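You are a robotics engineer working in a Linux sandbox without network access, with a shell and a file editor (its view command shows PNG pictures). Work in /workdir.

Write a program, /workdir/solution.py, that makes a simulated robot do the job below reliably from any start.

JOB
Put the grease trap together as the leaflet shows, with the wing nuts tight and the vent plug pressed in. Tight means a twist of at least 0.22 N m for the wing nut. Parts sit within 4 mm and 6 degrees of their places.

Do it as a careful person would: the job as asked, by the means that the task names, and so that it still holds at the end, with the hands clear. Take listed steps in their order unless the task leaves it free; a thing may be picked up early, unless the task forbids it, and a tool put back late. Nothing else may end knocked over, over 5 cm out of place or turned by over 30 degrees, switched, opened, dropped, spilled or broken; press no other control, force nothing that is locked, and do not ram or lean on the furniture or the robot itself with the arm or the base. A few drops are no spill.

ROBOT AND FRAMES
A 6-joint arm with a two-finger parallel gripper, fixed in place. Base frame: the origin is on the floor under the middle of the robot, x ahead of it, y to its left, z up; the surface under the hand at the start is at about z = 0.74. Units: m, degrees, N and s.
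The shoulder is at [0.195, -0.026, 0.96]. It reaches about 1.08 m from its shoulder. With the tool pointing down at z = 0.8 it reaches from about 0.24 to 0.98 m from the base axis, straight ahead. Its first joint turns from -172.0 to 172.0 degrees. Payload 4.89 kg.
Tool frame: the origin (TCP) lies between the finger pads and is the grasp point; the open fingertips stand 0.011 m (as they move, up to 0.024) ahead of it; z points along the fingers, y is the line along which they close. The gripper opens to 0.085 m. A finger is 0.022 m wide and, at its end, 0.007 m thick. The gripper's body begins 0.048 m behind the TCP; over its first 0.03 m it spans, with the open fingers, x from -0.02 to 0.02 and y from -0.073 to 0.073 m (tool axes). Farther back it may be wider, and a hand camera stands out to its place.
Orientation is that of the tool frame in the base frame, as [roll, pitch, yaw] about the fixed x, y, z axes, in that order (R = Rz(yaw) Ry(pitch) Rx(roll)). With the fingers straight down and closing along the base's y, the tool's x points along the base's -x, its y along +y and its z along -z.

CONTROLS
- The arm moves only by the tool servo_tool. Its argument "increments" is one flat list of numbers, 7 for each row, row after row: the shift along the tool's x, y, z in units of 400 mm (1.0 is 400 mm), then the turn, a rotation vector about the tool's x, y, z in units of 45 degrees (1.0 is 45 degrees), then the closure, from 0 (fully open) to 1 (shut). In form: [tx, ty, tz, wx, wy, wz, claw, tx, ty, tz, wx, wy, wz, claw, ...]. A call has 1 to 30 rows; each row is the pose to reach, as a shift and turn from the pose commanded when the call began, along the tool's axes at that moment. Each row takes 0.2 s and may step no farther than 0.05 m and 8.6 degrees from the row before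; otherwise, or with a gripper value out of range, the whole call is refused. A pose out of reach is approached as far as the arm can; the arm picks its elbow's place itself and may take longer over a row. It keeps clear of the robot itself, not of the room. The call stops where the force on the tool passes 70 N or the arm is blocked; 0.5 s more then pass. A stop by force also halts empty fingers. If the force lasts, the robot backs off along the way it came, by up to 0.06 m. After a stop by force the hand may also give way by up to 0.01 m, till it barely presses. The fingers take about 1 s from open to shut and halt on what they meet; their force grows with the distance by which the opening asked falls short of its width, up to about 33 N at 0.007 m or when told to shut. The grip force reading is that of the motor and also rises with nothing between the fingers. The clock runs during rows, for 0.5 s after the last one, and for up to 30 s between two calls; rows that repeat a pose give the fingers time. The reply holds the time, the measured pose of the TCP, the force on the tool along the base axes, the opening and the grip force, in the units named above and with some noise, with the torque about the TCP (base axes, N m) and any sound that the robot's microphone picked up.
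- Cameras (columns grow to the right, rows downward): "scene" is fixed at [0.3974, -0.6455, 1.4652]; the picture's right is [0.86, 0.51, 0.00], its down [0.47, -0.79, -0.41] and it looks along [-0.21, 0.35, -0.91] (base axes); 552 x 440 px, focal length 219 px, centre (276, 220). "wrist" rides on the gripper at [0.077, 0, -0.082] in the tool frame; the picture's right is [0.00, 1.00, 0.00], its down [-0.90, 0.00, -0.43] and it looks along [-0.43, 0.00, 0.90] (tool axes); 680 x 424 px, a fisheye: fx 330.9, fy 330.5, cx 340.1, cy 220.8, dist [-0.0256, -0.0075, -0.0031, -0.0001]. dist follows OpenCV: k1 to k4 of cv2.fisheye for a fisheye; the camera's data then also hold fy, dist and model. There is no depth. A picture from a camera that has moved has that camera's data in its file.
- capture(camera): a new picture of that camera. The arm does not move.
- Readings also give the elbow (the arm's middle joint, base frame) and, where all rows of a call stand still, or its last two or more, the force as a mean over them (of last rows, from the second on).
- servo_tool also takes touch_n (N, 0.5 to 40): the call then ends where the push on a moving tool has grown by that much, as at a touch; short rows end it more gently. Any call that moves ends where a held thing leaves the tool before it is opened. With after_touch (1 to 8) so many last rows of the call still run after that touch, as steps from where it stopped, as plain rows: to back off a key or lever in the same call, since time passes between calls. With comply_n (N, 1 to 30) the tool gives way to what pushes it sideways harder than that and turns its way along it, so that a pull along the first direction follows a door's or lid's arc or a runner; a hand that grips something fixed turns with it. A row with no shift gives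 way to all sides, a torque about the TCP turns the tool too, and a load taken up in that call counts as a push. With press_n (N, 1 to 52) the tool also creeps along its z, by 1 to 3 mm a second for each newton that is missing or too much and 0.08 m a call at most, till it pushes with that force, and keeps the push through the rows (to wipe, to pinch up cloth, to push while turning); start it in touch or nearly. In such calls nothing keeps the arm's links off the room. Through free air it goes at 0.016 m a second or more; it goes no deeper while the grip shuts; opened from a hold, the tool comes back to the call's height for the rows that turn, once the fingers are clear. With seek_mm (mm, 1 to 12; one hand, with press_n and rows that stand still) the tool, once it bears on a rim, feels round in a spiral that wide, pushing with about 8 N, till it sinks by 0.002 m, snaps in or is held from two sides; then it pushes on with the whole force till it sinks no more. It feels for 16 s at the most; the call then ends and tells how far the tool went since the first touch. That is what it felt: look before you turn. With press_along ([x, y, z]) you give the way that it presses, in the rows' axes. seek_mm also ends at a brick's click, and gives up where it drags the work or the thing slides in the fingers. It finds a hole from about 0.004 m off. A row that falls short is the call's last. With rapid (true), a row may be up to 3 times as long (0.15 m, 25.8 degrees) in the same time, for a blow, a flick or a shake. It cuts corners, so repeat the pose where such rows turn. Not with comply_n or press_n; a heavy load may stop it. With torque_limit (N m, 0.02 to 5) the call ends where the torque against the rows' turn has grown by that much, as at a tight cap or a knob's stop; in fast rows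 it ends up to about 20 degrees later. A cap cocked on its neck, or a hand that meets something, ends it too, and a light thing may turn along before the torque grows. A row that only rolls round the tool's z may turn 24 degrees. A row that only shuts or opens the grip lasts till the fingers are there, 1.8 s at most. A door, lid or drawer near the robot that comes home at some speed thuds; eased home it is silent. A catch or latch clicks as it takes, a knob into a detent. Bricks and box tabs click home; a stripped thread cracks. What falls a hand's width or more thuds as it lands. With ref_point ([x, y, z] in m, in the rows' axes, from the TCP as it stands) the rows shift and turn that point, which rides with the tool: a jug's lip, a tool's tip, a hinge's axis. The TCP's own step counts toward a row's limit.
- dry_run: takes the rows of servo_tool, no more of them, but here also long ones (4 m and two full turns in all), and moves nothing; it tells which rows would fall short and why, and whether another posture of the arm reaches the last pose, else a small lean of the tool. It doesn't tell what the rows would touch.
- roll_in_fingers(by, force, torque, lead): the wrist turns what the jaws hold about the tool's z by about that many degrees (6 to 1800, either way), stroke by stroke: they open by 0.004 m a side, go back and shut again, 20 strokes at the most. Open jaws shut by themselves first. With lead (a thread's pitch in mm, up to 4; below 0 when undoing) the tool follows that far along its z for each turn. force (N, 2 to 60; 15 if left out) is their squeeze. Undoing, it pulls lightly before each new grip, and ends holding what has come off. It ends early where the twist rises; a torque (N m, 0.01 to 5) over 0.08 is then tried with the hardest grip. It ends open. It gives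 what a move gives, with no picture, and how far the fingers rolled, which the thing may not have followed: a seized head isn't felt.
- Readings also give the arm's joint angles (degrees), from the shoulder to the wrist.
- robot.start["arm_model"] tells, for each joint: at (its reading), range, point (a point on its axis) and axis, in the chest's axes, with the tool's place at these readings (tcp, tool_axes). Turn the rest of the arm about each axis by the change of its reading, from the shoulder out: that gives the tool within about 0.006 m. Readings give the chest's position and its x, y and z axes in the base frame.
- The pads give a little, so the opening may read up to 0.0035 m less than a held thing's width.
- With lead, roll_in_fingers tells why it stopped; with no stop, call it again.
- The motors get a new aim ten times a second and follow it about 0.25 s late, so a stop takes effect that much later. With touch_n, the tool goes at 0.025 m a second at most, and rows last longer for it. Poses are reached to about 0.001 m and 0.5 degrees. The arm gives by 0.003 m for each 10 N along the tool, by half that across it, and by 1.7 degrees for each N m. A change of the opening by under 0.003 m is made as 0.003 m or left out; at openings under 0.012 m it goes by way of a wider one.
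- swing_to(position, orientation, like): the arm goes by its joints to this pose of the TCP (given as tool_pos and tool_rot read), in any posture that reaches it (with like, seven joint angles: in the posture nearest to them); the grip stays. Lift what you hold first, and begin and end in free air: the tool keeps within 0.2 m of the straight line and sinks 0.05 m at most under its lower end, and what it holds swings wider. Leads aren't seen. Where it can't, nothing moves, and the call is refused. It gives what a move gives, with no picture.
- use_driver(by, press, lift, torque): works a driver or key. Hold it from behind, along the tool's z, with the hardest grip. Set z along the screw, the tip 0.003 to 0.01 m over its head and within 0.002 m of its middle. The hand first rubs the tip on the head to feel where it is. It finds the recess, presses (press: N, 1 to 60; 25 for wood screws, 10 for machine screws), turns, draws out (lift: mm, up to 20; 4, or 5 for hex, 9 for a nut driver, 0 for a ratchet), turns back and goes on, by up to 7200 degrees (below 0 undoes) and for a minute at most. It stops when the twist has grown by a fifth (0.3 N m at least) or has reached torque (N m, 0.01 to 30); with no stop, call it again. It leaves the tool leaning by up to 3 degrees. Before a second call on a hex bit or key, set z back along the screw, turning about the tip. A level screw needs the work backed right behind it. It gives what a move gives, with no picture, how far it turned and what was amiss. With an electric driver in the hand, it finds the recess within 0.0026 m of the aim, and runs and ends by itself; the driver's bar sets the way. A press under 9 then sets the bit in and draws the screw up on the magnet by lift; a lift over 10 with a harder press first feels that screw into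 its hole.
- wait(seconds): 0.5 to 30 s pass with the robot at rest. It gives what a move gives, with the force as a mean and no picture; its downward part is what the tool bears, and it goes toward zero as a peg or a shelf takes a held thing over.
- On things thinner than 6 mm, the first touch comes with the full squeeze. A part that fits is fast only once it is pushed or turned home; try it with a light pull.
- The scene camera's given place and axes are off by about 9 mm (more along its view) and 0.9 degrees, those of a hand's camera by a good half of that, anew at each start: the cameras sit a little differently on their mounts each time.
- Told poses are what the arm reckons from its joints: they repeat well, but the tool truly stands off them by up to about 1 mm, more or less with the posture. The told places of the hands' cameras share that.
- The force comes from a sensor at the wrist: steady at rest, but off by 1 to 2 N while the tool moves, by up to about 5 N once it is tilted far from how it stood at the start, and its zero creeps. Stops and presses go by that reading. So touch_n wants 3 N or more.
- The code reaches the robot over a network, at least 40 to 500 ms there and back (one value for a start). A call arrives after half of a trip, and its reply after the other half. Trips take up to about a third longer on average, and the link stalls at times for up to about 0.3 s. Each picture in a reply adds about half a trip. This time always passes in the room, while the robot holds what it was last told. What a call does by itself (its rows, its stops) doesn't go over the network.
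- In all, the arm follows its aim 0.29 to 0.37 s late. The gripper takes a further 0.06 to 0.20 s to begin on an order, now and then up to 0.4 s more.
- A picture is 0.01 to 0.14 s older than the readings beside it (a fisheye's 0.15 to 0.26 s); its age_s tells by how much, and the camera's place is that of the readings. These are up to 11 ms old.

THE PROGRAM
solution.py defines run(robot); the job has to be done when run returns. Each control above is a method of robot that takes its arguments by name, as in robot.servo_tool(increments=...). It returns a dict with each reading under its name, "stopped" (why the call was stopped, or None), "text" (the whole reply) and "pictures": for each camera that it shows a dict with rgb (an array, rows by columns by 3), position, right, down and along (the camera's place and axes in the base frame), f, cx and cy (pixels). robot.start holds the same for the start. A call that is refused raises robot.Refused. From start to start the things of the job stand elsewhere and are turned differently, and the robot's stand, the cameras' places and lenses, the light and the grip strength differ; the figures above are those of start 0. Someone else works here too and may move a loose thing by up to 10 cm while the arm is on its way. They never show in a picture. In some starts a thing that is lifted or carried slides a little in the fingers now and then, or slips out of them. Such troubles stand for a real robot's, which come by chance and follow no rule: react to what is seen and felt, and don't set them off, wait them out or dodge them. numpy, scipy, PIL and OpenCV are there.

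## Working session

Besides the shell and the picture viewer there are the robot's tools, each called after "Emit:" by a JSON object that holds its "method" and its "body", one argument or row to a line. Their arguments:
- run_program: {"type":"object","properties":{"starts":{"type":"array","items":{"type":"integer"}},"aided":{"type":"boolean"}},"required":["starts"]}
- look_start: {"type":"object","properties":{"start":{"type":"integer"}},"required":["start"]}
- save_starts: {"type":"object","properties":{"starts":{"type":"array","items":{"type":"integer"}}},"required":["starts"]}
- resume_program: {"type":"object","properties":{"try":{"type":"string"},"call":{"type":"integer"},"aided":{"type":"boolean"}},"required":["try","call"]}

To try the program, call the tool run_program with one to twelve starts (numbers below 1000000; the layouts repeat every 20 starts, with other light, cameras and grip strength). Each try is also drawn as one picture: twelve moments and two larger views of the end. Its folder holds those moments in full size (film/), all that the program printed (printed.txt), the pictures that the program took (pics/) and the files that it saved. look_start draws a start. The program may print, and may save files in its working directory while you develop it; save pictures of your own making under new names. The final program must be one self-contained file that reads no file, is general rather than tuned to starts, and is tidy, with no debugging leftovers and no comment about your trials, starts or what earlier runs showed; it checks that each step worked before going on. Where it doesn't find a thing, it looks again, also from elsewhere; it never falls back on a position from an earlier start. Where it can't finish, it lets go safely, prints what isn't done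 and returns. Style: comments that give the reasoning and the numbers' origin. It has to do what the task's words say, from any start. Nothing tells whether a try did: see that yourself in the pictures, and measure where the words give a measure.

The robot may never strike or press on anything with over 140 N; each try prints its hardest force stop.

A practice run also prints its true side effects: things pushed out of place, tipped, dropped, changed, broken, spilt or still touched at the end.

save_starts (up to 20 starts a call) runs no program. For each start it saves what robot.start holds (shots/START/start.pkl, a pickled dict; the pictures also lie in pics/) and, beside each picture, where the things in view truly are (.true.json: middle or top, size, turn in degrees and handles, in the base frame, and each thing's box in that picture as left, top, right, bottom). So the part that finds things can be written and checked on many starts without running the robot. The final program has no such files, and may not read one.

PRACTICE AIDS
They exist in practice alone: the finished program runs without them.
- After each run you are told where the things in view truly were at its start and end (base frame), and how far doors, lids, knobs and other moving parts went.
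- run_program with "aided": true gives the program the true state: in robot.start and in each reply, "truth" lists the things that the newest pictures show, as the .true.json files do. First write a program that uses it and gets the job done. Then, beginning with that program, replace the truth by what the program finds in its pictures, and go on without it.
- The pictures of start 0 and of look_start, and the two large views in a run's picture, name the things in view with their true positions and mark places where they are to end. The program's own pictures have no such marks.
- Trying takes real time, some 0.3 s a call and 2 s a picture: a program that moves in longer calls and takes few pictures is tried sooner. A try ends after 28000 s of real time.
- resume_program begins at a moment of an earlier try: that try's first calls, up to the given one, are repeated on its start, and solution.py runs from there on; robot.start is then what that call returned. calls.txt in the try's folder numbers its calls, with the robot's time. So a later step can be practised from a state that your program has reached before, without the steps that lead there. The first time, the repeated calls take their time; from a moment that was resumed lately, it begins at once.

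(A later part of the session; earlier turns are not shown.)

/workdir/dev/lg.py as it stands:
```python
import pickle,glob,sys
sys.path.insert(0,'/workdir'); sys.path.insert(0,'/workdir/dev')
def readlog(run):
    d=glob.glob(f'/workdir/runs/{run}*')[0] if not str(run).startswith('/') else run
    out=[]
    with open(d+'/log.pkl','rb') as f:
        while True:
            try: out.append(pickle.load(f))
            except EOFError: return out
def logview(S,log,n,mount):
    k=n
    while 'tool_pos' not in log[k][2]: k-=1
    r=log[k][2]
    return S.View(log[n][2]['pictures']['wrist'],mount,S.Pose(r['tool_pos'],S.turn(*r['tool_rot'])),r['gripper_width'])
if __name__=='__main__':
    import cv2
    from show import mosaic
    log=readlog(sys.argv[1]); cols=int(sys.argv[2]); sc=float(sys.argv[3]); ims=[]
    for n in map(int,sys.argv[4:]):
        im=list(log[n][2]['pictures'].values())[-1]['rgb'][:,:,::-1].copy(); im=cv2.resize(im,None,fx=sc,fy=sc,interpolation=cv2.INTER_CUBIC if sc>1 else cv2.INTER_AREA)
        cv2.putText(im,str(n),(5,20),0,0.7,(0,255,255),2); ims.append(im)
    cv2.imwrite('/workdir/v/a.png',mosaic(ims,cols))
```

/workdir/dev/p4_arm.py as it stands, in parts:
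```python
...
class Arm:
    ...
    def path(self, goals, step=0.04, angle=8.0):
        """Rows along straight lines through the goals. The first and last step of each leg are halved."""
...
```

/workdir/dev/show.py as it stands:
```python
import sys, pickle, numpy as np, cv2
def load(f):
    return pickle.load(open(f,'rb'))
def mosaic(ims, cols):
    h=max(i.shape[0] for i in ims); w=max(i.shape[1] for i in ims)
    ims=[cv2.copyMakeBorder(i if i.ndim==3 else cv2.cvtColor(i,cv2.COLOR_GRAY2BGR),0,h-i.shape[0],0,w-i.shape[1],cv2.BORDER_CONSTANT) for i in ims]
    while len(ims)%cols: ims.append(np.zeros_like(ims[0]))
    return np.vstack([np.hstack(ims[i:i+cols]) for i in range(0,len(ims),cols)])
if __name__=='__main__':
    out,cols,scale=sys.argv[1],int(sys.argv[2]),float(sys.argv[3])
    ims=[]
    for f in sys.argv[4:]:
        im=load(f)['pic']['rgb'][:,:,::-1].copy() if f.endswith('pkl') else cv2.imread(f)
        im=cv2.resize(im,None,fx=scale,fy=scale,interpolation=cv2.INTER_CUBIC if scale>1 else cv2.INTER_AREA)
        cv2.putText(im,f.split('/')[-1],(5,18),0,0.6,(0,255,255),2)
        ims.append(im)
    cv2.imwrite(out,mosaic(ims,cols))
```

Emit:
{"method": "resume_program", "body": {
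  "try": "005_start10",
  "call": 187,
  "aided": true
}}

```text
start 10: the program ran to its end; ended at 477 s after 67 calls; force stops 0; side effects: none; picture: runs/007_start10/film.png
truly, at the start (base frame, m): grease trap tank middle [0.557, 0.006, 0.806], turned 9.0 degrees; blue baffle middle [0.668, -0.232, 0.791], turned 8.0 degrees; yellow baffle middle [0.549, -0.247, 0.791], turned 8.0 degrees; green baffle middle [0.608, -0.24, 0.791], turned 8.0 degrees; strainer basket middle [0.461, -0.234, 0.789], turned -82.0 degrees; skimming cup middle [0.475, -0.338, 0.776], turned -82.0 degrees; inlet pipe middle [0.669, -0.352, 0.771], turned -82.0 degrees; outlet pipe middle [0.585, -0.364, 0.786], turned -82.0 degrees; trap lid middle [0.565, 0.389, 0.771], turned -9.0 degrees; wing nut middle [0.485, 0.188, 0.754], turned -160.0 degrees; wing nut middle [0.555, 0.234, 0.754], turned -89.0 degrees; wing nut middle [0.615, 0.236, 0.754], turned -89.0 degrees; wing nut middle [0.675, 0.237, 0.754], turned -89.0 degrees; vent plug middle [0.735, 0.239, 0.758], turned -89.0 degrees; grease trap leaflet middle [0.897, -0.055, 0.873], turned -94.0 degrees; grease trap parts tray middle [0.56, -0.291, 0.752], turned -82.0 degrees
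truly, at the end (base frame, m): grease trap tank middle [0.557, 0.006, 0.806], turned 9.0 degrees; trap lid middle [0.557, 0.007, 0.871], turned 9.0 degrees; wing nut middle [0.484, 0.188, 0.754], turned -160.0 degrees; wing nut middle [0.686, 0.074, 0.867], turned -75.0 degrees; wing nut middle [0.615, 0.236, 0.754], turned -89.0 degrees; vent plug middle [0.641, 0.019, 0.867], turned -90.0 degrees; grease trap parts tray middle [0.56, -0.291, 0.752], turned -82.0 degrees; grease trap leaflet middle [0.897, -0.055, 0.873], turned -94.0 degrees; grease trap parts tray middle [0.613, 0.316, 0.748], turned -89.0 degrees
1   3.2] j6 35.8 F [0.1 0.5 0.2] M [-0.08, 0.01, -0.1]
31 [([0.857, 0.878], -40.0)] [([0.854, 0.888], [0.557, 0.007, 0.871], 9.0)]
32 rest foot [137.5  47.1   3.2] j6 35.1 F [0.21 0.32 0.15] M [-0.08, 0.04, 0.07]
33 [([0.857, 0.878], -40.0)] [([0.854, 0.888], [0.557, 0.007, 0.871], 9.0)]
34 more foot [137.6  47.2   3.2] j6 47.0 F [ 0.24  0.59 -0.17] M [-0.11, 0.09, 0.1]
35 more foot [137.5  47.3   3.2] j6 59.0 F [ 0.03  0.15 -0.06] M [-0.07, -0.04, 0.12]
36 more foot [137.6  47.3   3.1] j6 70.9 F [0.19 0.55 0.29] M [-0.22, -0.06, 0.21]
37 more foot [137.6  47.4   3.1] j6 82.6 F [0.02 0.37 0.48] M [-0.25, -0.05, 0.4]
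38 more foot [137.7  47.4   3.1] j6 94.2 F [-0.03  0.22  0.56] M [-0.45, -0.13, 0.51]
39 [([0.857, 0.878], -74.0)] [([0.854, 0.888], [0.557, 0.007, 0.871], 9.0)]
42 [([0.857, 0.878], -75.0)] [([0.854, 0.888], [0.557, 0.007, 0.871], 9.0)]
42 [{'name': 'vent plug', 'centre': [0.735, 0.238, 0.758], 'size': [0.024, 0.024, 0.024], 'yaw': -89.0, 'tilt': 0, 'foot_top_z': [0.746, 0.77]}]
44 [{'name': 'vent plug', 'centre': [0.735, 0.238, 0.758], 'size': [0.024, 0.024, 0.024], 'yaw': -89.0, 'tilt': 0, 'foot_top_z': [0.746, 0.77]}]
46 plug [733.8 239.6 770.0 | 0.00 0.00 0.00] 0.7647058823529411 68
51 [{'name': 'vent plug', 'centre': [0.735, 0.24, 0.818], 'size': [0.024, 0.024, 0.024], 'yaw': -89.0, 'tilt': 0, 'foot_top_z': [0.806, 0.83]}]
54 above top [85.6 -0.5 41.4] F [0.3 0.7 0.4] M [-0.09, 0.05, 0.01] 0.0235
55 touch top [85.3  0.4 32.2] F [ 0.2  0.8 -2.5] M [-0.12, 0.05, 0.0] 0.0235
56 [{'name': 'vent plug', 'centre': [0.641, 0.019, 0.873], 'size': [0.024, 0.024, 0.024], 'yaw': -90.0, 'tilt': 0, 'foot_top_z': [0.861, 0.886]}]
57 press 10 top [85.3  0.2 31. ] F [-1.59  1.09  7.36] M [-0.12, 0.04, -0.02] 0.0235
58 [{'name': 'vent plug', 'centre': [0.641, 0.019, 0.872], 'size': [0.024, 0.024, 0.024], 'yaw': -90.0, 'tilt': 0, 'foot_top_z': [0.86, 0.884]}]
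59 press 20 top [85.2  0.1 26.1] F [-3.22  1.17 15.97] M [-0.06, 0.15, 0.0] 0.0235
60 [{'name': 'vent plug', 'centre': [0.641, 0.019, 0.867], 'size': [0.024, 0.024, 0.024], 'yaw': -90.0, 'tilt': 0, 'foot_top_z': [0.855, 0.879]}]
61 press 30 top [85.3  0.1 26. ] F [-6.41  1.77 28.58] M [-0.02, 0.14, 0.01] 0.0235
62 [{'name': 'vent plug', 'centre': [0.641, 0.019, 0.867], 'size': [0.024, 0.024, 0.024], 'yaw': -90.0, 'tilt': 0, 'foot_top_z': [0.855, 0.879]}]
65 [{'name': 'vent plug', 'centre': [0.641, 0.019, 0.867], 'size': [0.024, 0.024, 0.024], 'yaw': -90.0, 'tilt': 0, 'foot_top_z': [0.855, 0.879]}]
end
```

```bash
cd /workdir; cat runs/007_start10/calls.log | cut -c1-330; python3 dev/lg.py 007 3 0.9 10 12 33 42 46 51 54 56 58 62 65 67 2>&1 | tail -1
```

```text
1 t321.6 r13  p[0.5541, 0.2595, 0.8124] [179.9, -15.0, -88.9] F[0.1, 0.8, 0.6] M[-0.08, 0.02, 0.03] w0.0305 g0.0 j-70.5 
2 capture {'camera': 'wrist'} 
3 t323.7 r4  p[0.5547, 0.2357, 0.7971] [180.0, -0.3, -88.9] F[-0.1, 0.8, 0.6] M[-0.13, 0.01, 0.01] w0.0305 g0.0 j-79.6 
4 capture {'camera': 'wrist'} 
# nut [554.6 235.3 755.0 | 0.00 0.00 -88.71] 0.7740384615384616 208
5 t326.4 r2 {'touch_n': 6} p[0.5538, 0.2352, 0.7723] [180.0, -0.3, -88.9] F[0.3, 0.6, 0.4] M[-0.08, 0.07, 0.02] w0.0305 g0.1 j-79.7 
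6 t328.3 r2  p[0.5541, 0.2353, 0.7726] [-179.9, 0.2, -88.9] F[0.95, 0.99, 0.77] M[-0.05, 0.0, 0.01] w0.0132 g27.9 j-79.9 
7 t330.1 r4  p[0.5543, 0.235, 0.7923] [180.0, 0.2, -88.9] F[0.0, 0.7, -0.5] M[-0.1, 0.02, -0.01] w0.0132 g27.7 j-79.9 
8 t334.4 r17  p[0.6849, 0.0748, 0.9033] [-179.9, -0.2, -20.6] F[0.4, 0.7, 0.4] M[-0.09, 0.07, 0.02] w0.0132 g27.5 j-164.9 
9 t335.8 r2  p[0.6849, 0.0749, 0.9033] [179.9, 0.3, -20.6] F[0.3, 0.6, 0.6] M[-0.08, 0.05, 0.02] w0.0132 g27.9 j-164.8 
# above foot [137.6  48.5  21.7] j6 -164.8 F [0.3 0.6 0.6] M [-0.08, 0.05, 0.02]
10 t337.5 r1 {'touch_n': 5} p[0.6848, 0.0745, 0.8915] [179.8, 0.2, -20.6] F[0.5, 0.0, 0.8] M[-0.11, 0.03, 0.01] w0.0132 g28.1 j-164.9 stopped in row 1: the force on the tool changed by as much as was asked; the commanded pose now lies on the row's line, as far along as the tool got
# touch foot [137.4  48.1   9.9] j6 -164.9 F [0.5 0.  0.8] M [-0.11, 0.03, 0.01]
11 t339.4 r5 {'press_n': 4} p[0.6848, 0.0745, 0.8915] [179.8, 0.2, -20.6] F[-0.28, 0.3, 3.88] M[-0.12, 0.1, 0.01] w0.0132 g27.7 j-164.9 
# pressed foot [137.4  48.1   9.9] j6 -164.9 F [-0.28  0.3   3.88] M [-0.12, 0.1, 0.01]
12 capture {'camera': 'wrist'} 
# [([0.863, 0.884], -20.0)] [([0.854, 0.888], [0.557, 0.007, 0.871], 9.0)]
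13 t344.2 r14 {'press_n': 4, 'torque_limit': 0.15} p[0.6848, 0.0739, 0.8906] [-180.0, 0.3, 9.4] F[-0.4, -1.3, 4.5] M[-0.03, 0.11, 0.04] w0.0132 g27.5 j165.1 
# turned foot [137.1  47.6   9. ] j6 165.1 F [-0.4 -1.3  4.5] M [-0.03, 0.11, 0.04]
14 capture {'camera': 'wrist'} 
# [([0.862, 0.883], 10.0)] [([0.854, 0.888], [0.557, 0.007, 0.871], 9.0)]
15 t350.7 r21 {'torque_limit': 0.12} p[0.6859, 0.0741, 0.8895] [-180.0, -0.1, 9.2] F[3.23, 0.55, 0.03] M[-0.12, -0.05, 0.04] w0.0132 g27.3 j165.2 
# turned foot [138.4  47.6   7.9] j6 165.2 F [3.23 0.55 0.03] M [-0.12, -0.05, 0.04]
16 capture {'camera': 'wrist'} 
# [([0.862, 0.883], -171.0)] [([0.854, 0.888], [0.557, 0.007, 0.871], 9.0)]
17 t358.0 r21 {'torque_limit': 0.12} p[0.6864, 0.0742, 0.8891] [179.8, -0.3, 9.4] F[3.21, 0.28, 0.04] M[-0.11, -0.06, 0.03] w0.0132 g28.0 j165.1 
# turned foot [139.1  47.6   7.5] j6 165.1 F [3.21 0.28 0.04] M [-0.11, -0.06, 0.03]
18 t364.8 r21 {'torque_limit': 0.12} p[0.686, 0.0742, 0.8886] [179.9, -0.1, 9.4] F[3.5, 0.33, 0.04] M[-0.08, -0.03, 0.04] w0.0132 g28.2 j165.1 
# turned foot [138.6  47.7   7. ] j6 165.1 F [3.5  0.33 0.04] M [-0.08, -0.03, 0.04]
19 capture {'camera': 'wrist'} 
# [([0.861, 0.882], -171.0)] [([0.854, 0.888], [0.557, 0.007, 0.871], 9.0)]
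20 t372.1 r21 {'torque_limit': 0.12} p[0.6861, 0.0742, 0.8882] [179.8, -0.1, 9.5] F[2.96, 0.21, -0.12] M[-0.06, -0.15, 0.04] w0.0132 g27.4 j165.0 
# turned foot [138.7  47.6   6.6] j6 165.0 F [ 2.96  0.21 -0.12] M [-0.06, -0.15, 0.04]
21 t378.8 r21 {'torque_limit': 0.12} p[0.6862, 0.074, 0.8876] [179.8, 0.0, 9.5] F[4.19, 0.19, -0.05] M[-0.12, 0.0, 0.03] w0.0132 g27.7 j165.1 
# turned foot [138.7  47.4   6. ] j6 165.1 F [ 4.19  0.19 -0.05] M [-0.12, 0.0, 0.03]
22 capture {'camera': 'wrist'} 
# [([0.86, 0.881], -171.0)] [([0.854, 0.888], [0.557, 0.007, 0.871], 9.0)]
23 t386.1 r21 {'torque_limit': 0.12} p[0.6859, 0.0739, 0.8875] [179.9, 0.0, 9.5] F[3.75, 0.1, 0.02] M[-0.08, -0.05, 0.03] w0.0132 g27.8 j165.0 
# turned foot [138.4  47.4   5.9] j6 165.0 F [3.75 0.1  0.02] M [-0.08, -0.05, 0.03]
24 t393.0 r21 {'torque_limit': 0.12} p[0.6864, 0.074, 0.8868] [-179.9, -0.2, 9.4] F[3.62, -0.02, 0.1] M[-0.05, 0.03, 0.03] w0.0132 g28.0 j165.0 
# turned foot [139.   47.5   5.2] j6 165.0 F [ 3.62 -0.02  0.1 ] M [-0.05, 0.03, 0.03]
25 capture {'camera': 'wrist'} 
# [([0.859, 0.88], -171.0)] [([0.854, 0.888], [0.557, 0.007, 0.871], 9.0)]
26 t400.2 r21 {'torque_limit': 0.12} p[0.6863, 0.074, 0.8863] [-180.0, -0.3, 9.6] F[3.05, -0.21, 0.12] M[-0.04, -0.07, 0.02] w0.0132 g27.4 j164.8 
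# turned foot [138.9  47.5   4.7] j6 164.8 F [ 3.05 -0.21  0.12] M [-0.04, -0.07, 0.02]
27 t406.9 r21 {'torque_limit': 0.12} p[0.6857, 0.0742, 0.8859] [179.9, -0.2, 9.5] F[3.42, 0.17, 2.33] M[-0.07, 0.07, 0.03] w0.0132 g28.1 j165.0 
# turned foot [138.3  47.7   4.3] j6 165.0 F [3.42 0.17 2.33] M [-0.07, 0.07, 0.03]
28 capture {'camera': 'wrist'} 
# [([0.858, 0.879], -171.0)] [([0.854, 0.888], [0.557, 0.007, 0.871], 9.0)]
29 t414.0 r21 {'torque_limit': 0.12} p[0.6864, 0.0742, 0.8853] [179.9, 0.0, 9.3] F[4.27, -0.29, -0.08] M[-0.13, -0.05, 0.04] w0.0132 g28.5 j165.3 
# turned foot [138.9  47.6   3.7] j6 165.3 F [ 4.27 -0.29 -0.08] M [-0.13, -0.05, 0.04]
30 t420.0 r21 {'torque_limit': 0.12} p[0.6854, 0.0742, 0.8848] [179.9, 0.2, 138.8] F[0.1, 0.5, 0.2] M[-0.08, 0.01, -0.1] w0.0132 g27.4 j35.8 stopped in row 15: the torque grew by the amount asked; the commanded pose is now the measured one
# turned foot [137.5  47.1   3.2] j6 35.8 F [0.1 0.5 0.2] M [-0.08, 0.01, -0.1]
31 capture {'camera': 'wrist'} 
# [([0.857, 0.878], -40.0)] [([0.854, 0.888], [0.557, 0.007, 0.871], 9.0)]
32 t421.7 r0 {'seconds': 0.5} p[0.6854, 0.0742, 0.8848] [180.0, 0.2, 139.4] F[0.21, 0.32, 0.15] M[-0.08, 0.04, 0.07] w0.0132 g27.5 j35.1 
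# rest foot [137.5  47.1   3.2] j6 35.1 F [0.21 0.32 0.15] M [-0.08, 0.04, 0.07]
33 capture {'camera': 'wrist'} 
# [([0.857, 0.878], -40.0)] [([0.854, 0.888], [0.557, 0.007, 0.871], 9.0)]
34 t424.1 r5  p[0.6855, 0.0743, 0.8848] [-180.0, 0.3, 127.5] F[0.24, 0.59, -0.17] M[-0.11, 0.09, 0.1] w0.014 g27.9 j47.0 
# more foot [137.6  47.2   3.2] j6 47.0 F [ 0.24  0.59 -0.17] M [-0.11, 0.09, 0.1]
35 t425.9 r5  p[0.6855, 0.0743, 0.8848] [-180.0, 0.3, 115.5] F[0.03, 0.15, -0.06] M[-0.07, -0.04, 0.12] w0.014 g27.7 j59.0 
# more foot [137.5  47.3   3.2] j6 59.0 F [ 0.03  0.15 -0.06] M [-0.07, -0.04, 0.12]
36 t427.8 r5  p[0.6856, 0.0743, 0.8847] [180.0, 0.3, 103.7] F[0.19, 0.55, 0.29] M[-0.22, -0.06, 0.21] w0.014 g27.9 j70.9 
# more foot [137.6  47.3   3.1] j6 70.9 F [0.19 0.55 0.29] M [-0.22, -0.06, 0.21]
37 t429.9 r5  p[0.6856, 0.0743, 0.8847] [-180.0, 0.3, 92.0] F[0.02, 0.37, 0.48] M[-0.25, -0.05, 0.4] w0.014 g28.2 j82.6 
# more foot [137.6  47.4   3.1] j6 82.6 F [0.02 0.37 0.48] M [-0.25, -0.05, 0.4]
38 t431.8 r5  p[0.6857, 0.0742, 0.8847] [-180.0, 0.3, 80.4] F[-0.03, 0.22, 0.56] M[-0.45, -0.13, 0.51] w0.0143 g27.6 j94.2 
# more foot [137.7  47.4   3.1] j6 94.2 F [-0.03  0.22  0.56] M [-0.45, -0.13, 0.51]
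39 capture {'camera': 'wrist'} 
# [([0.857, 0.878], -74.0)] [([0.854, 0.888], [0.557, 0.007, 0.871], 9.0)]
40 t434.1 r2  p[0.6857, 0.0742, 0.8848] [179.9, 0.3, 79.3] F[0.03, 0.49, -0.03] M[-0.09, 0.0, 0.0] w0.0464 g0.0 j95.3 
41 t435.8 r4  p[0.6855, 0.0743, 0.9348] [179.9, 0.3, 79.3] F[0.1, 0.9, -0.5] M[-0.14, 0.03, -0.02] w0.0464 g0.0 j95.3 
42 capture {'camera': 'wrist'} 
# [([0.857, 0.878], -75.0)] [([0.854, 0.888], [0.557, 0.007, 0.871], 9.0)]
# [{'name': 'vent plug', 'centre': [0.735, 0.238, 0.758], 'size': [0.024, 0.024, 0.024], 'yaw': -89.0, 'tilt': 0, 'foot_top_z': [0.746, 0.77]}]
43 t441.5 r22  p[0.7575, 0.2425, 0.8284] [-179.7, -14.9, -170.8] F[0.3, 1.6, -0.3] M[-0.23, 0.05, 0.07] w0.0464 g0.1 j-0.4 
44 capture {'camera': 'wrist'} 
# [{'name': 'vent plug', 'centre': [0.735, 0.238, 0.758], 'size': [0.024, 0.024, 0.024], 'yaw': -89.0, 'tilt': 0, 'foot_top_z': [0.746, 0.77]}]
45 t443.7 r4  p[0.7332, 0.2384, 0.8094] [180.0, -0.1, -170.7] F[0.7, 0.5, 0.6] M[-0.06, 0.1, 0.0] w0.0464 g0.0 j-0.6 
46 capture {'camera': 'wrist'} 
# plug [733.8 239.6 770.0 | 0.00 0.00 0.00] 0.7647058823529411 68
47 t446.2 r2 {'touch_n': 6} p[0.734, 0.2394, 0.7857] [180.0, -0.1, -170.7] F[-0.1, 0.4, 0.3] M[-0.05, 0.0, 0.01] w0.0464 g0.0 j-0.5 
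48 t448.1 r2  p[0.7342, 0.2391, 0.786] [-180.0, -0.1, -170.8] F[0.4, -0.12, 0.99] M[-0.14, 0.05, -0.01] w0.0235 g27.1 j-0.5 
49 t449.8 r4  p[0.7339, 0.2394, 0.8058] [-180.0, -0.1, -170.7] F[-0.2, 0.9, -0.9] M[-0.13, -0.01, -0.01] w0.0235 g28.0 j-0.5 
50 t451.5 r4  p[0.7341, 0.2394, 0.846] [-180.0, -0.1, -170.7] F[0.5, 0.9, -0.7] M[-0.12, 0.09, -0.02] w0.0235 g27.9 j-0.5 
51 capture {'camera': 'wrist'} 
# [{'name': 'vent plug', 'centre': [0.735, 0.24, 0.818], 'size': [0.024, 0.024, 0.024], 'yaw': -89.0, 'tilt': 0, 'foot_top_z': [0.806, 0.83]}]
52 t455.4 r13  p[0.6412, 0.0185, 0.9103] [-180.0, -0.1, -170.7] F[0.2, 1.1, 0.3] M[-0.13, 0.05, 0.02] w0.0235 g27.7 j-20.8 
53 t456.7 r2  p[0.6413, 0.0186, 0.9104] [-180.0, -0.1, -171.2] F[0.3, 0.7, 0.4] M[-0.09, 0.05, 0.01] w0.0235 g27.8 j-20.3 
54 capture {'camera': 'wrist'} 
# above top [85.6 -0.5 41.4] F [0.3 0.7 0.4] M [-0.09, 0.05, 0.01] 0.0235
55 t458.7 r1 {'touch_n': 5} p[0.6408, 0.0194, 0.9012] [-180.0, -0.1, -171.2] F[0.2, 0.8, -2.5] M[-0.12, 0.05, 0.0] w0.0235 g27.6 j-20.2 stopped in row 1: the force on the tool changed by as much as was asked; the commanded pose now lies on the row's line, as far along as the tool got
# touch top [85.3  0.4 32.2] F [ 0.2  0.8 -2.5] M [-0.12, 0.05, 0.0] 0.0235
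56 capture {'camera': 'wrist'} 
# [{'name': 'vent plug', 'centre': [0.641, 0.019, 0.873], 'size': [0.024, 0.024, 0.024], 'yaw': -90.0, 'tilt': 0, 'foot_top_z': [0.861, 0.886]}]
57 t461.6 r8 {'press_n': 10} p[0.6409, 0.0192, 0.9] [-180.0, -0.1, -171.2] F[-1.59, 1.09, 7.36] M[-0.12, 0.04, -0.02] w0.0235 g27.4 j-20.2 
# press 10 top [85.3  0.2 31. ] F [-1.59  1.09  7.36] M [-0.12, 0.04, -0.02] 0.0235
58 capture {'camera': 'wrist'} 
# [{'name': 'vent plug', 'centre': [0.641, 0.019, 0.872], 'size': [0.024, 0.024, 0.024], 'yaw': -90.0, 'tilt': 0, 'foot_top_z': [0.86, 0.884]}]
59 t464.5 r8 {'press_n': 20} p[0.6408, 0.0191, 0.8951] [179.9, 0.0, -171.2] F[-3.22, 1.17, 15.97] M[-0.06, 0.15, 0.0] w0.0235 g27.9 j-20.3 heard: snap
# press 20 top [85.2  0.1 26.1] F [-3.22  1.17 15.97] M [-0.06, 0.15, 0.0] 0.0235
60 capture {'camera': 'wrist'} 
# [{'name': 'vent plug', 'centre': [0.641, 0.019, 0.867], 'size': [0.024, 0.024, 0.024], 'yaw': -90.0, 'tilt': 0, 'foot_top_z': [0.855, 0.879]}]
61 t467.4 r8 {'press_n': 30} p[0.6408, 0.0191, 0.895] [179.9, 0.1, -171.2] F[-6.41, 1.77, 28.58] M[-0.02, 0.14, 0.01] w0.0235 g28.0 j-20.3 
# press 30 top [85.3  0.1 26. ] F [-6.41  1.77 28.58] M [-0.02, 0.14, 0.01] 0.0235
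62 capture {'camera': 'wrist'} 
# [{'name': 'vent plug', 'centre': [0.641, 0.019, 0.867], 'size': [0.024, 0.024, 0.024], 'yaw': -90.0, 'tilt': 0, 'foot_top_z': [0.855, 0.879]}]
63 t470.4 r2  p[0.6408, 0.0191, 0.8951] [179.9, 0.1, -171.2] F[-0.07, 0.42, 0.91] M[-0.12, 0.0, -0.01] w0.0456 g0.0 j-20.3 
64 t472.1 r4  p[0.6405, 0.019, 0.9328] [179.9, 0.1, -171.2] F[0.8, 0.4, -0.3] M[-0.06, 0.13, -0.02] w0.0456 g0.2 j-20.3 
65 capture {'camera': 'wrist'} 
# [{'name': 'vent plug', 'centre': [0.641, 0.019, 0.867], 'size': [0.024, 0.024, 0.024], 'yaw': -90.0, 'tilt': 0, 'foot_top_z': [0.855, 0.879]}]
66 t476.6 r16  p[0.5606, -0.0229, 0.9842] [-179.8, -0.1, -81.8] F[0.27, 0.86, -0.07] M[-0.07, 0.04, 0.0] w0.0456 g0.2 j-116.4 
67 capture {'camera': 'wrist'} 
IndexError: list index out of range
```

```bash
cd /workdir; python3 dev/lg.py 007 3 0.9 12 31 39 42 44 46 51 54 56 62 65 67 2>&1 | tail -1
```

```text
(no output)
```

View /workdir/v/a.png

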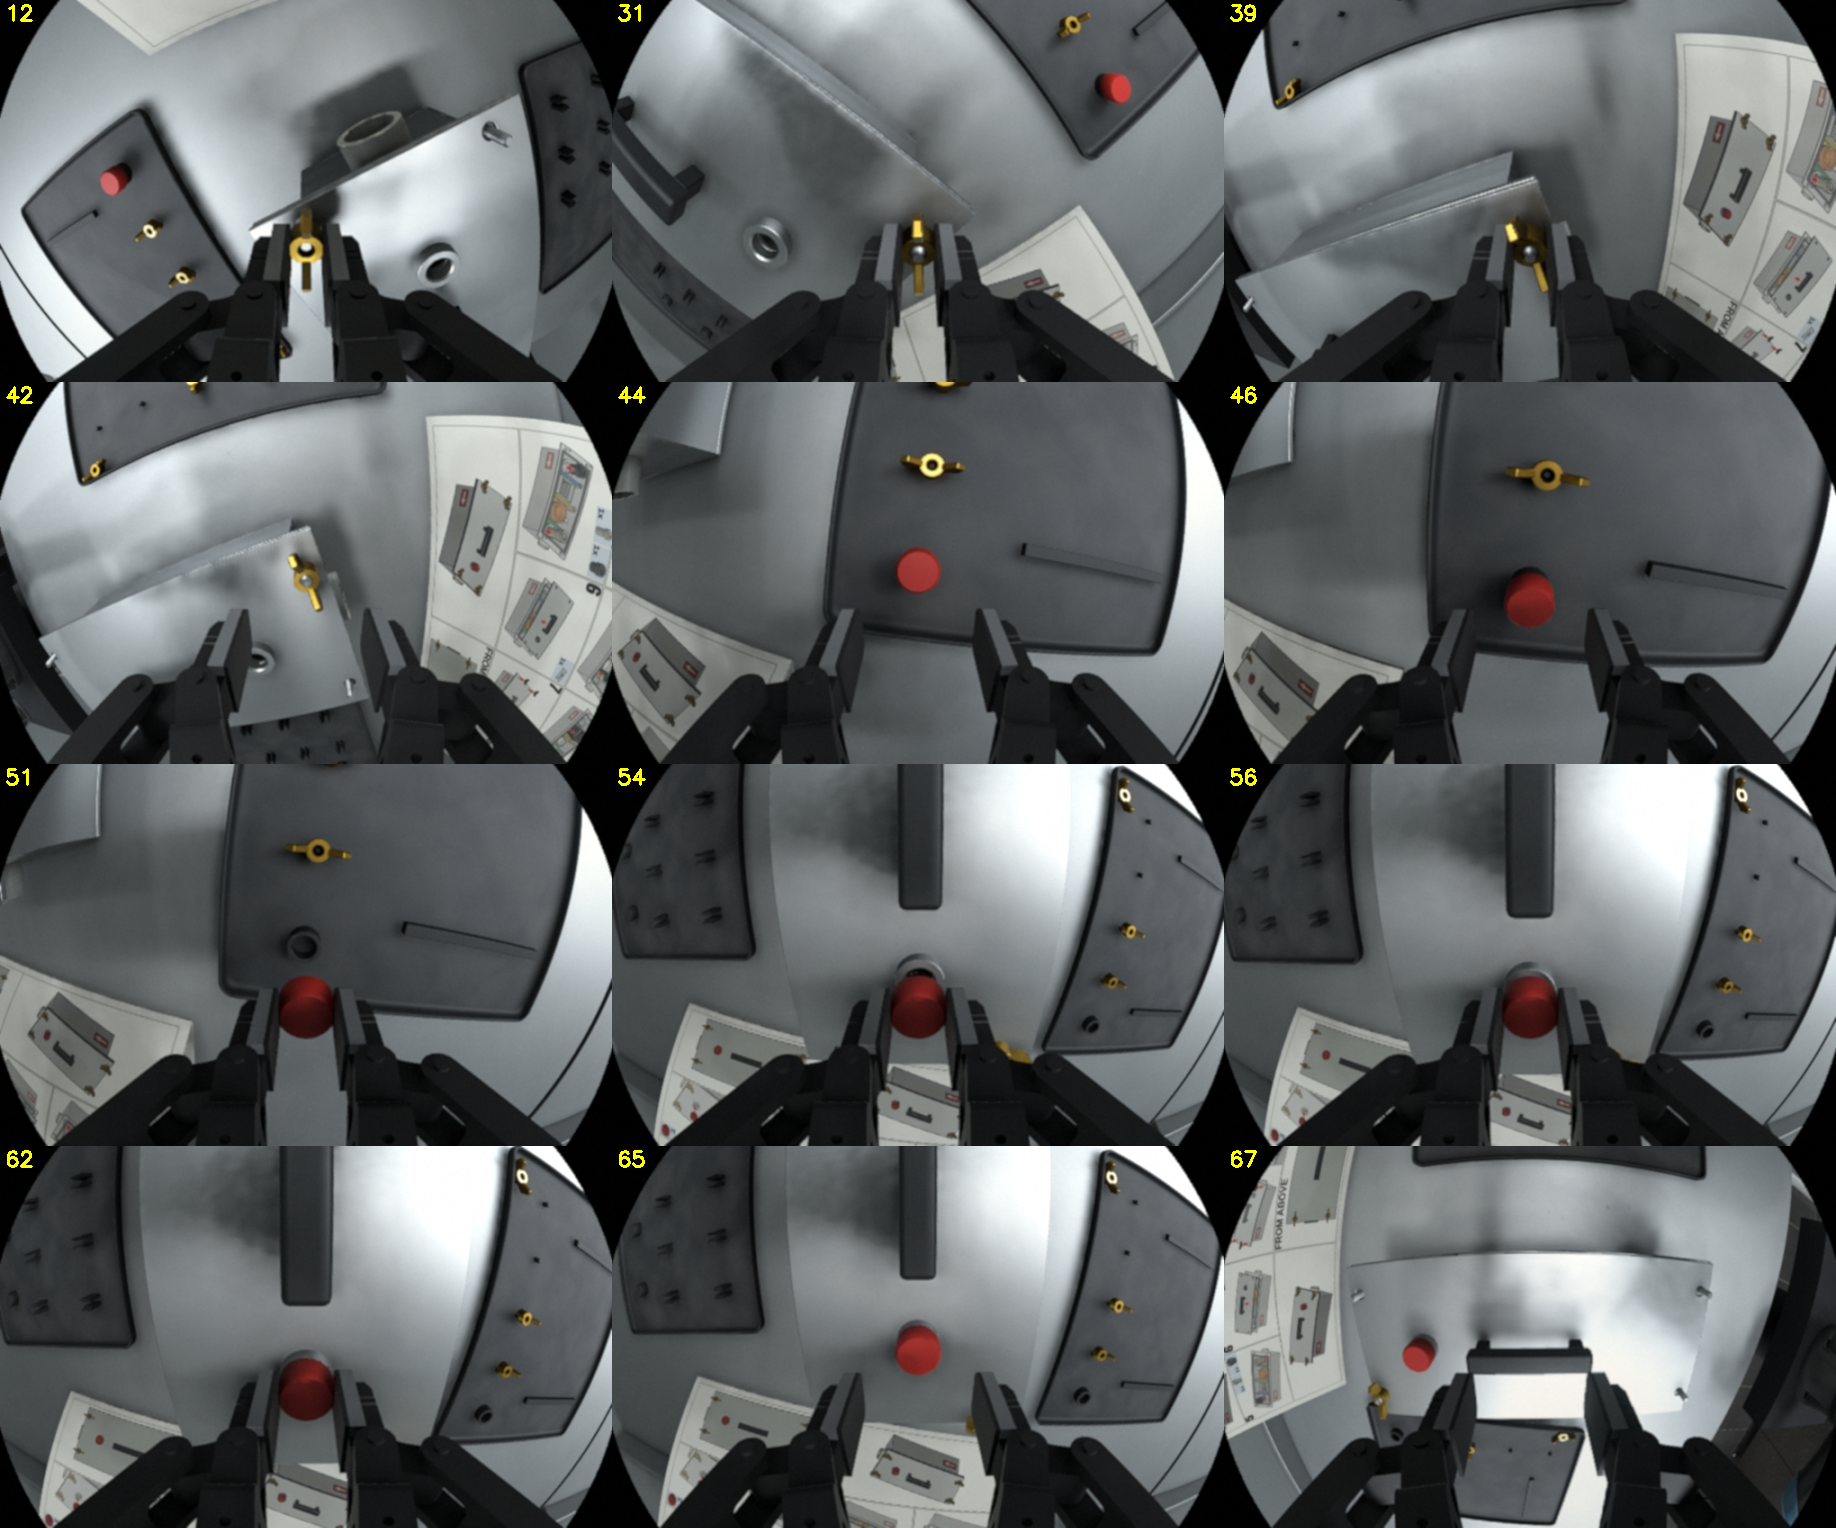

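```bash
cd /workdir; ls shots/0 shots/0/pics; python3 - <<'EOF'
import pickle,json,glob,sys,cv2,numpy as np
sys.path.insert(0,'dev')
from show import mosaic
ims=[]
for s in range(20):
    st=pickle.load(open(f'shots/{s}/start.pkl','rb'))
    im=st['pictures']['scene']['rgb'][:,:,::-1].copy(); im=cv2.resize(im,(400,319),interpolation=cv2.INTER_AREA); cv2.putText(im,str(s),(5,20),0,0.7,(0,255,255),2); ims.append(im)
    T={}
    for f in glob.glob(f'shots/{s}/pics/*.true.json'):
        j=json.load(open(f)); 
        for t in (j if isinstance(j,list) else j['things']): T[(t['name'],tuple(t['centre']))]=t
    tk=[t for t in T.values() if 'tank' in t['name']][0]
    c=np.array(tk['centre'][:2]); b=np.arctan2(c[1],c[0]); R=np.array([[np.cos(b),np.sin(b)],[-np.sin(b),np.cos(b)]])
    def rel(n): return [tuple(np.round(R@(np.array(t['centre'][:2])-c),2)) for t in T.values() if n in t['name']]
    print(s,'tool',np.round(st['tool_pos'],2),round(st['tool_rot'][2]),'tank r %.2f b %.0f yaw %.0f'%(np.hypot(*c),np.degrees(b),tk['yaw']),tk['foot_top_z'],'inlet',*[np.array(x) for x in rel('inlet')],'lid',*[np.array(x) for x in rel('lid')],'plug',*[np.array(x) for x in rel('plug')],'leaf',*[np.array(x) for x in rel('leaf')],len(rel('nut')))
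cv2.imwrite('v/a.png',mosaic(ims,5))
EOF
```

```text
shots/0:
pics
start.pkl

shots/0/pics:
000_scene.json
000_scene.png
000_scene.true.json
000_wrist.json
000_wrist.png
000_wrist.true.json
0 tool [ 0.11 -0.46  1.07] 180 tank r 0.72 b -61 yaw -137 [0.74, 0.872] inlet [ 0.17 -0.37] lid [-0.07  0.43] plug [0.07 0.26] leaf 4
1 tool [ 0.48 -0.41  1.09] -180 tank r 0.73 b -58 yaw 133 [0.74, 0.872] inlet [ 0.14 -0.38] lid [-0.08  0.4 ] plug [0.04 0.21] leaf 4
2 tool [ 0.56 -0.02  1.11] 180 tank r 0.72 b 43 yaw 51 [0.74, 0.872] inlet [ 0.16 -0.4 ] lid [0.08 0.4 ] plug [0.15 0.21] leaf 4
3 tool [ 0.54 -0.19  1.03] -180 tank r 0.70 b 0 yaw -87 [0.74, 0.872] inlet [ 0.13 -0.39] lid [-0.1   0.38] plug [0.13 0.25] leaf 2
4 tool [ 0.46 -0.15  1.04] 180 tank r 0.65 b -25 yaw -5 [0.74, 0.872] inlet [ 0.29 -0.22] lid [-0.19  0.37] plug [0.02 0.37] leaf 4
5 tool [ 0.44 -0.08  1.04] 180 tank r 0.66 b -10 yaw 173 [0.74, 0.872] inlet [ 0.21 -0.33] lid [-0.03  0.46] plug [0.15 0.28] leaf 1
6 tool [0.56 0.06 1.06] -180 tank r 0.66 b 47 yaw 40 [0.74, 0.872] inlet [ 0.08 -0.38] lid [0.15 0.36] plug [0.18 0.22] leaf 4
7 tool [ 0.5  -0.25  1.06] -180 tank r 0.69 b -18 yaw -26 [0.74, 0.872] inlet [ 0.26 -0.32] lid [0.   0.42] plug leaf 4
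8 tool [ 0.55 -0.09  1.11] -180 tank r 0.65 b -9 yaw -38 [0.74, 0.872] inlet [ 0.22 -0.39] lid [0.11 0.43] plug [0.17 0.26] leaf 4
9 tool [0.12 0.62 1.08] -180 tank r 0.72 b 41 yaw -111 [0.74, 0.872] inlet [ 0.11 -0.37] lid [0.1  0.43] plug [0.16 0.24] leaf 4
10 tool [ 0.56 -0.02  1.05] 180 tank r 0.56 b 1 yaw 9 [0.74, 0.872] inlet [ 0.11 -0.36] lid [0.01 0.38] plug [0.18 0.23] leaf [ 0.34 -0.06] 4
11 tool [0.16 0.54 1.09] -180 tank r 0.65 b 48 yaw 58 [0.74, 0.872] inlet [ 0.08 -0.42] lid [0.   0.41] plug [0.16 0.2 ] leaf 4
12 tool [ 0.51 -0.08  1.05] 180 tank r 0.69 b -5 yaw -170 [0.74, 0.872] inlet [ 0.14 -0.37] lid [0.06 0.43] plug [0.15 0.25] leaf 4
13 tool [ 0.55 -0.11  1.08] -180 tank r 0.75 b -34 yaw -48 [0.74, 0.872] inlet [ 0.03 -0.38] lid [0.05 0.41] plug leaf 4
14 tool [ 0.19 -0.53  1.03] 180 tank r 0.76 b -43 yaw -68 [0.74, 0.872] inlet [ 0.09 -0.39] lid [0.07 0.45] plug [0.15 0.24] leaf 1
15 tool [0.36 0.29 1.07] 180 tank r 0.55 b 7 yaw 5 [0.74, 0.872] inlet [ 0.09 -0.45] lid [0.18 0.39] plug [0.22 0.22] leaf 4
16 tool [ 0.44 -0.47  1.07] 180 tank r 0.72 b -49 yaw -138 [0.74, 0.872] inlet [ 0.17 -0.38] lid [0.11 0.42] plug [0.16 0.24] leaf 4
17 tool [0.35 0.43 1.03] -180 tank r 0.71 b 49 yaw 65 [0.74, 0.872] inlet [ 0.09 -0.43] lid [0.07 0.4 ] plug [0.2  0.21] leaf 4
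18 tool [0.59 0.04 1.03] -180 tank r 0.69 b -21 yaw -177 [0.74, 0.872] inlet [ 0.21 -0.29] lid [-0.09  0.43] plug [0.06 0.27] leaf 4
19 tool [ 0.46 -0.28  1.11] -180 tank r 0.73 b 5 yaw 174 [0.74, 0.872] inlet [ 0.03 -0.43] lid [-0.    0.35] plug [0.1  0.16] leaf 4
```

View /workdir/v/a.png

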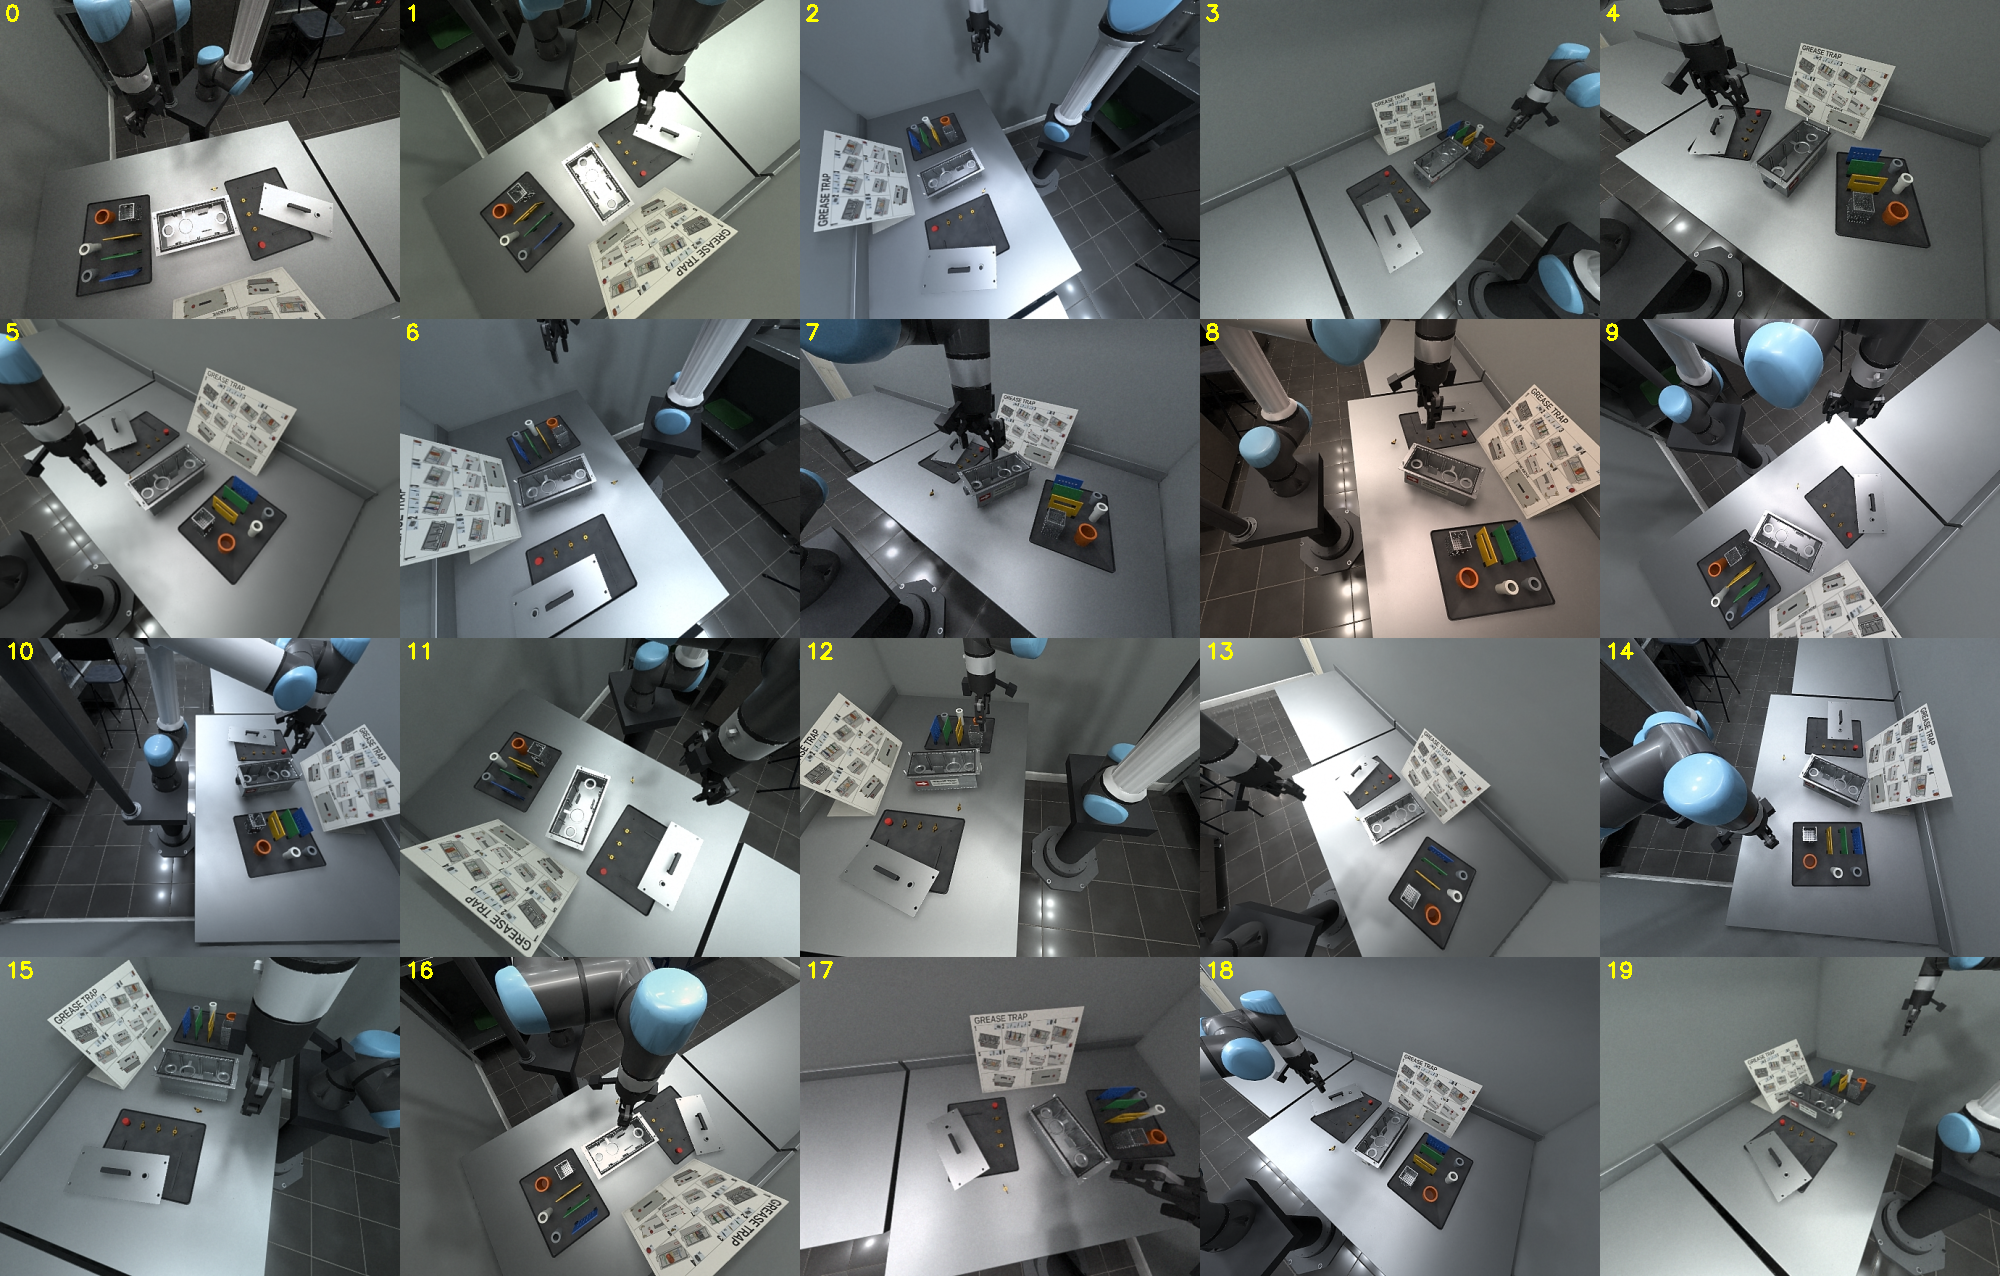

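```bash
cd /workdir; python3 - <<'EOF'
import pickle,json,glob,sys,cv2,numpy as np
np.set_printoptions(precision=3,suppress=True,linewidth=200)
st=pickle.load(open(f'shots/0/start.pkl','rb')); print(st.keys()); print(st['arm_model'])
for s in range(20):
    st=pickle.load(open(f'shots/{s}/start.pkl','rb'))
    T={}
    for f in glob.glob(f'shots/{s}/pics/*.true.json'):
        j=json.load(open(f)); 
        for t in (j if isinstance(j,list) else j['things']): T[(t['name'],tuple(t['centre']))]=t
    c=np.array(st['chest position']); m=st['arm_model']
    js=m['joints'] if 'joints' in m else m
    p0=np.array(js[0]['point'])+c
    d={}
    for t in T.values():
        if 'tray' in t['name'] or 'leaf' in t['name']: continue
        n=t['name'].split()[0] if 'lid' not in t['name'] else 'lid'
        d[n]=max(d.get(n,0),round(float(np.hypot(*(np.array(t['centre'][:2])-p0[:2]))),3))
    print(s,p0,np.array(js[1]['point'])[2]+c[2],{k:v for k,v in d.items() if v>0.8}, 'min nut', min([round(float(np.hypot(*(np.array(t['centre'][:2])-p0[:2]))),3) for t in T.values() if 'nut' in t['name']]))
EOF
```

```text
dict_keys(['stopped', 'text', 'clock', 'tool_pos', 'tool_rot', 'ft_force', 'moment', 'gripper_width', 'gripper_force', 'joint angles', 'elbow', 'chest position', 'chest axes', 'pictures', 'arm_model'])
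{'at': [-101.04, -6.36, 0.0, 107.37, 101.05, 89.9, -101.03], 'range': [[-170.0, 170.0], [-95.0, 112.0], [0.0, 0.0], [2.0, 164.0], [-66.0, 273.0], [-170.0, 170.0], [-175.0, 175.0]], 'point': [[0.06, 0.0, 0.0], [0.1954, -0.0264, 0.0], [0.1954, -0.0264, 0.0], [0.0759, 0.0449, 0.4224], [0.0022, -0.3328, 0.3475], [0.1268, -0.3571, 0.3475], [0.1078, -0.4554, 0.2475]], 'axis': [[0.0, 0.0, 1.0], [0.9815, -0.1915, 0.0], [0.0, 0.0, 0.0], [0.9815, -0.1915, 0.0], [-0.9815, 0.1915, 0.0], [0.1915, 0.9815, -0.0005], [0.0016, -0.0009, -1.0]], 'slides': [False, False, False, False, False, False, False], 'tcp': [0.1081, -0.4555, 0.1055], 'tool_axes': [[-1.0, 0.0002, -0.0016], [0.0002, 1.0, -0.0009], [0.0016, -0.0009, -1.0]]}Traceback (most recent call last):
  File "<stdin>", line 12, in <module>
KeyError: 0
```

```bash
cd /workdir; python3 - <<'EOF'
import pickle,json,glob,sys,cv2,numpy as np
np.set_printoptions(precision=3,suppress=True,linewidth=200)
for s in range(20):
    st=pickle.load(open(f'shots/{s}/start.pkl','rb'))
    T={}
    for f in glob.glob(f'shots/{s}/pics/*.true.json'):
        j=json.load(open(f)); 
        for t in (j if isinstance(j,list) else j['things']): T[(t['name'],tuple(t['centre']))]=t
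    c=np.array(st['chest position']); m=st['arm_model']
    p0=np.array(m['point'][0])+c
    d={}
    for t in T.values():
        if 'tray' in t['name'] or 'leaf' in t['name']: continue
        n=t['name'].split()[0] if 'lid' not in t['name'] else 'lid'
        d[n]=max(d.get(n,0),round(float(np.hypot(*(np.array(t['centre'][:2])-p0[:2]))),3))
    print(s,p0,np.round(st['joint angles']).astype(int),{k:v for k,v in d.items() if v>0.8}, 'min nut', min([round(float(np.hypot(*(np.array(t['centre'][:2])-p0[:2]))),3) for t in T.values() if 'nut' in t['name']]))
EOF
```

```text
0 [0.06 0.   0.96] [-101   -6    0  107  101   90 -101] {'blue': 0.915, 'yellow': 0.812, 'green': 0.863, 'inlet': 0.967, 'outlet': 0.9} min nut 0.544
1 [0.06 0.   0.96] [-58  11   0  86  97  90 -58] {'blue': 0.871, 'green': 0.827, 'inlet': 0.944, 'outlet': 0.888} min nut 0.539
2 [0.06 0.   0.96] [-18  -1   0  96  95  90 -18] {'blue': 0.878, 'green': 0.821, 'inlet': 0.912, 'outlet': 0.838, 'lid': 0.876, 'wing': 0.808, 'vent': 0.865} min nut 0.588
3 [0.06 0.   0.96] [-37   3   0 104 106  90 -38] {'blue': 0.824, 'inlet': 0.856, 'vent': 0.802} min nut 0.579
4 [0.06 0.   0.96] [-39 -10   0 114 104  90 -39] {'blue': 0.816, 'skimming': 0.808, 'inlet': 0.914, 'outlet': 0.879} min nut 0.47
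5 [0.06 0.   0.96] [-32 -16   0 118 103  90 -32] {'blue': 0.83, 'inlet': 0.872} min nut 0.5
6 [0.06 0.   0.96] [ -9   0   0 102 102  90  -9] {'lid': 0.868, 'vent': 0.842} min nut 0.42
7 [ 0.06 -0.    0.96] [-45   1   0 102 103  90 -45] {'blue': 0.874, 'green': 0.832, 'skimming': 0.807, 'inlet': 0.952, 'outlet': 0.899} min nut 0.405
8 [0.06 0.   0.96] [-26  -1   0  96  96  90 -26] {'blue': 0.859, 'green': 0.804, 'inlet': 0.9, 'outlet': 0.829, 'lid': 0.813} min nut 0.468
9 [0.06 0.   0.96] [72 16  0 81 97 90 72] {'blue': 0.824, 'inlet': 0.849, 'lid': 0.907, 'wing': 0.823, 'vent': 0.881} min nut 0.538
10 [0.06 0.   0.96] [-17   0   0 104 104  90 -17] {} min nut 0.465
11 [0.06 0.   0.96] [66  6  0 92 97 90 66] {} min nut 0.406
12 [0.06 0.   0.96] [-26  -6   0 109 104  90 -26] {'blue': 0.813, 'inlet': 0.857, 'lid': 0.81, 'vent': 0.821} min nut 0.558
13 [ 0.06 -0.    0.96] [-28   0   0  99  99  90 -28] {'inlet': 0.846, 'lid': 0.845, 'wing': 0.85} min nut 0.582
14 [0.06 0.   0.96] [-90   7   0 100 107  90 -90] {'blue': 0.867, 'green': 0.812, 'inlet': 0.907, 'outlet': 0.835, 'lid': 0.885, 'vent': 0.885} min nut 0.477
15 [0.06 0.   0.96] [ 25 -12   0 112 100  90  25] {} min nut 0.478
16 [0.06 0.   0.96] [-64  14   0  86  99  90 -64] {'blue': 0.911, 'yellow': 0.802, 'green': 0.857, 'inlet': 0.951, 'outlet': 0.878, 'lid': 0.871, 'wing': 0.805, 'vent': 0.864} min nut 0.488
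17 [0.06 0.   0.96] [ 41   2   0 104 107  90  41] {'blue': 0.846, 'inlet': 0.859, 'lid': 0.865, 'wing': 0.855, 'vent': 0.912} min nut 0.615
18 [0.06 0.   0.96] [-10   5   0 101 106  90 -10] {'blue': 0.84, 'inlet': 0.898, 'outlet': 0.834} min nut 0.406
19 [0.06 0.   0.96] [-51  -2   0  97  94  90 -51] {'inlet': 0.816} min nut 0.446
```

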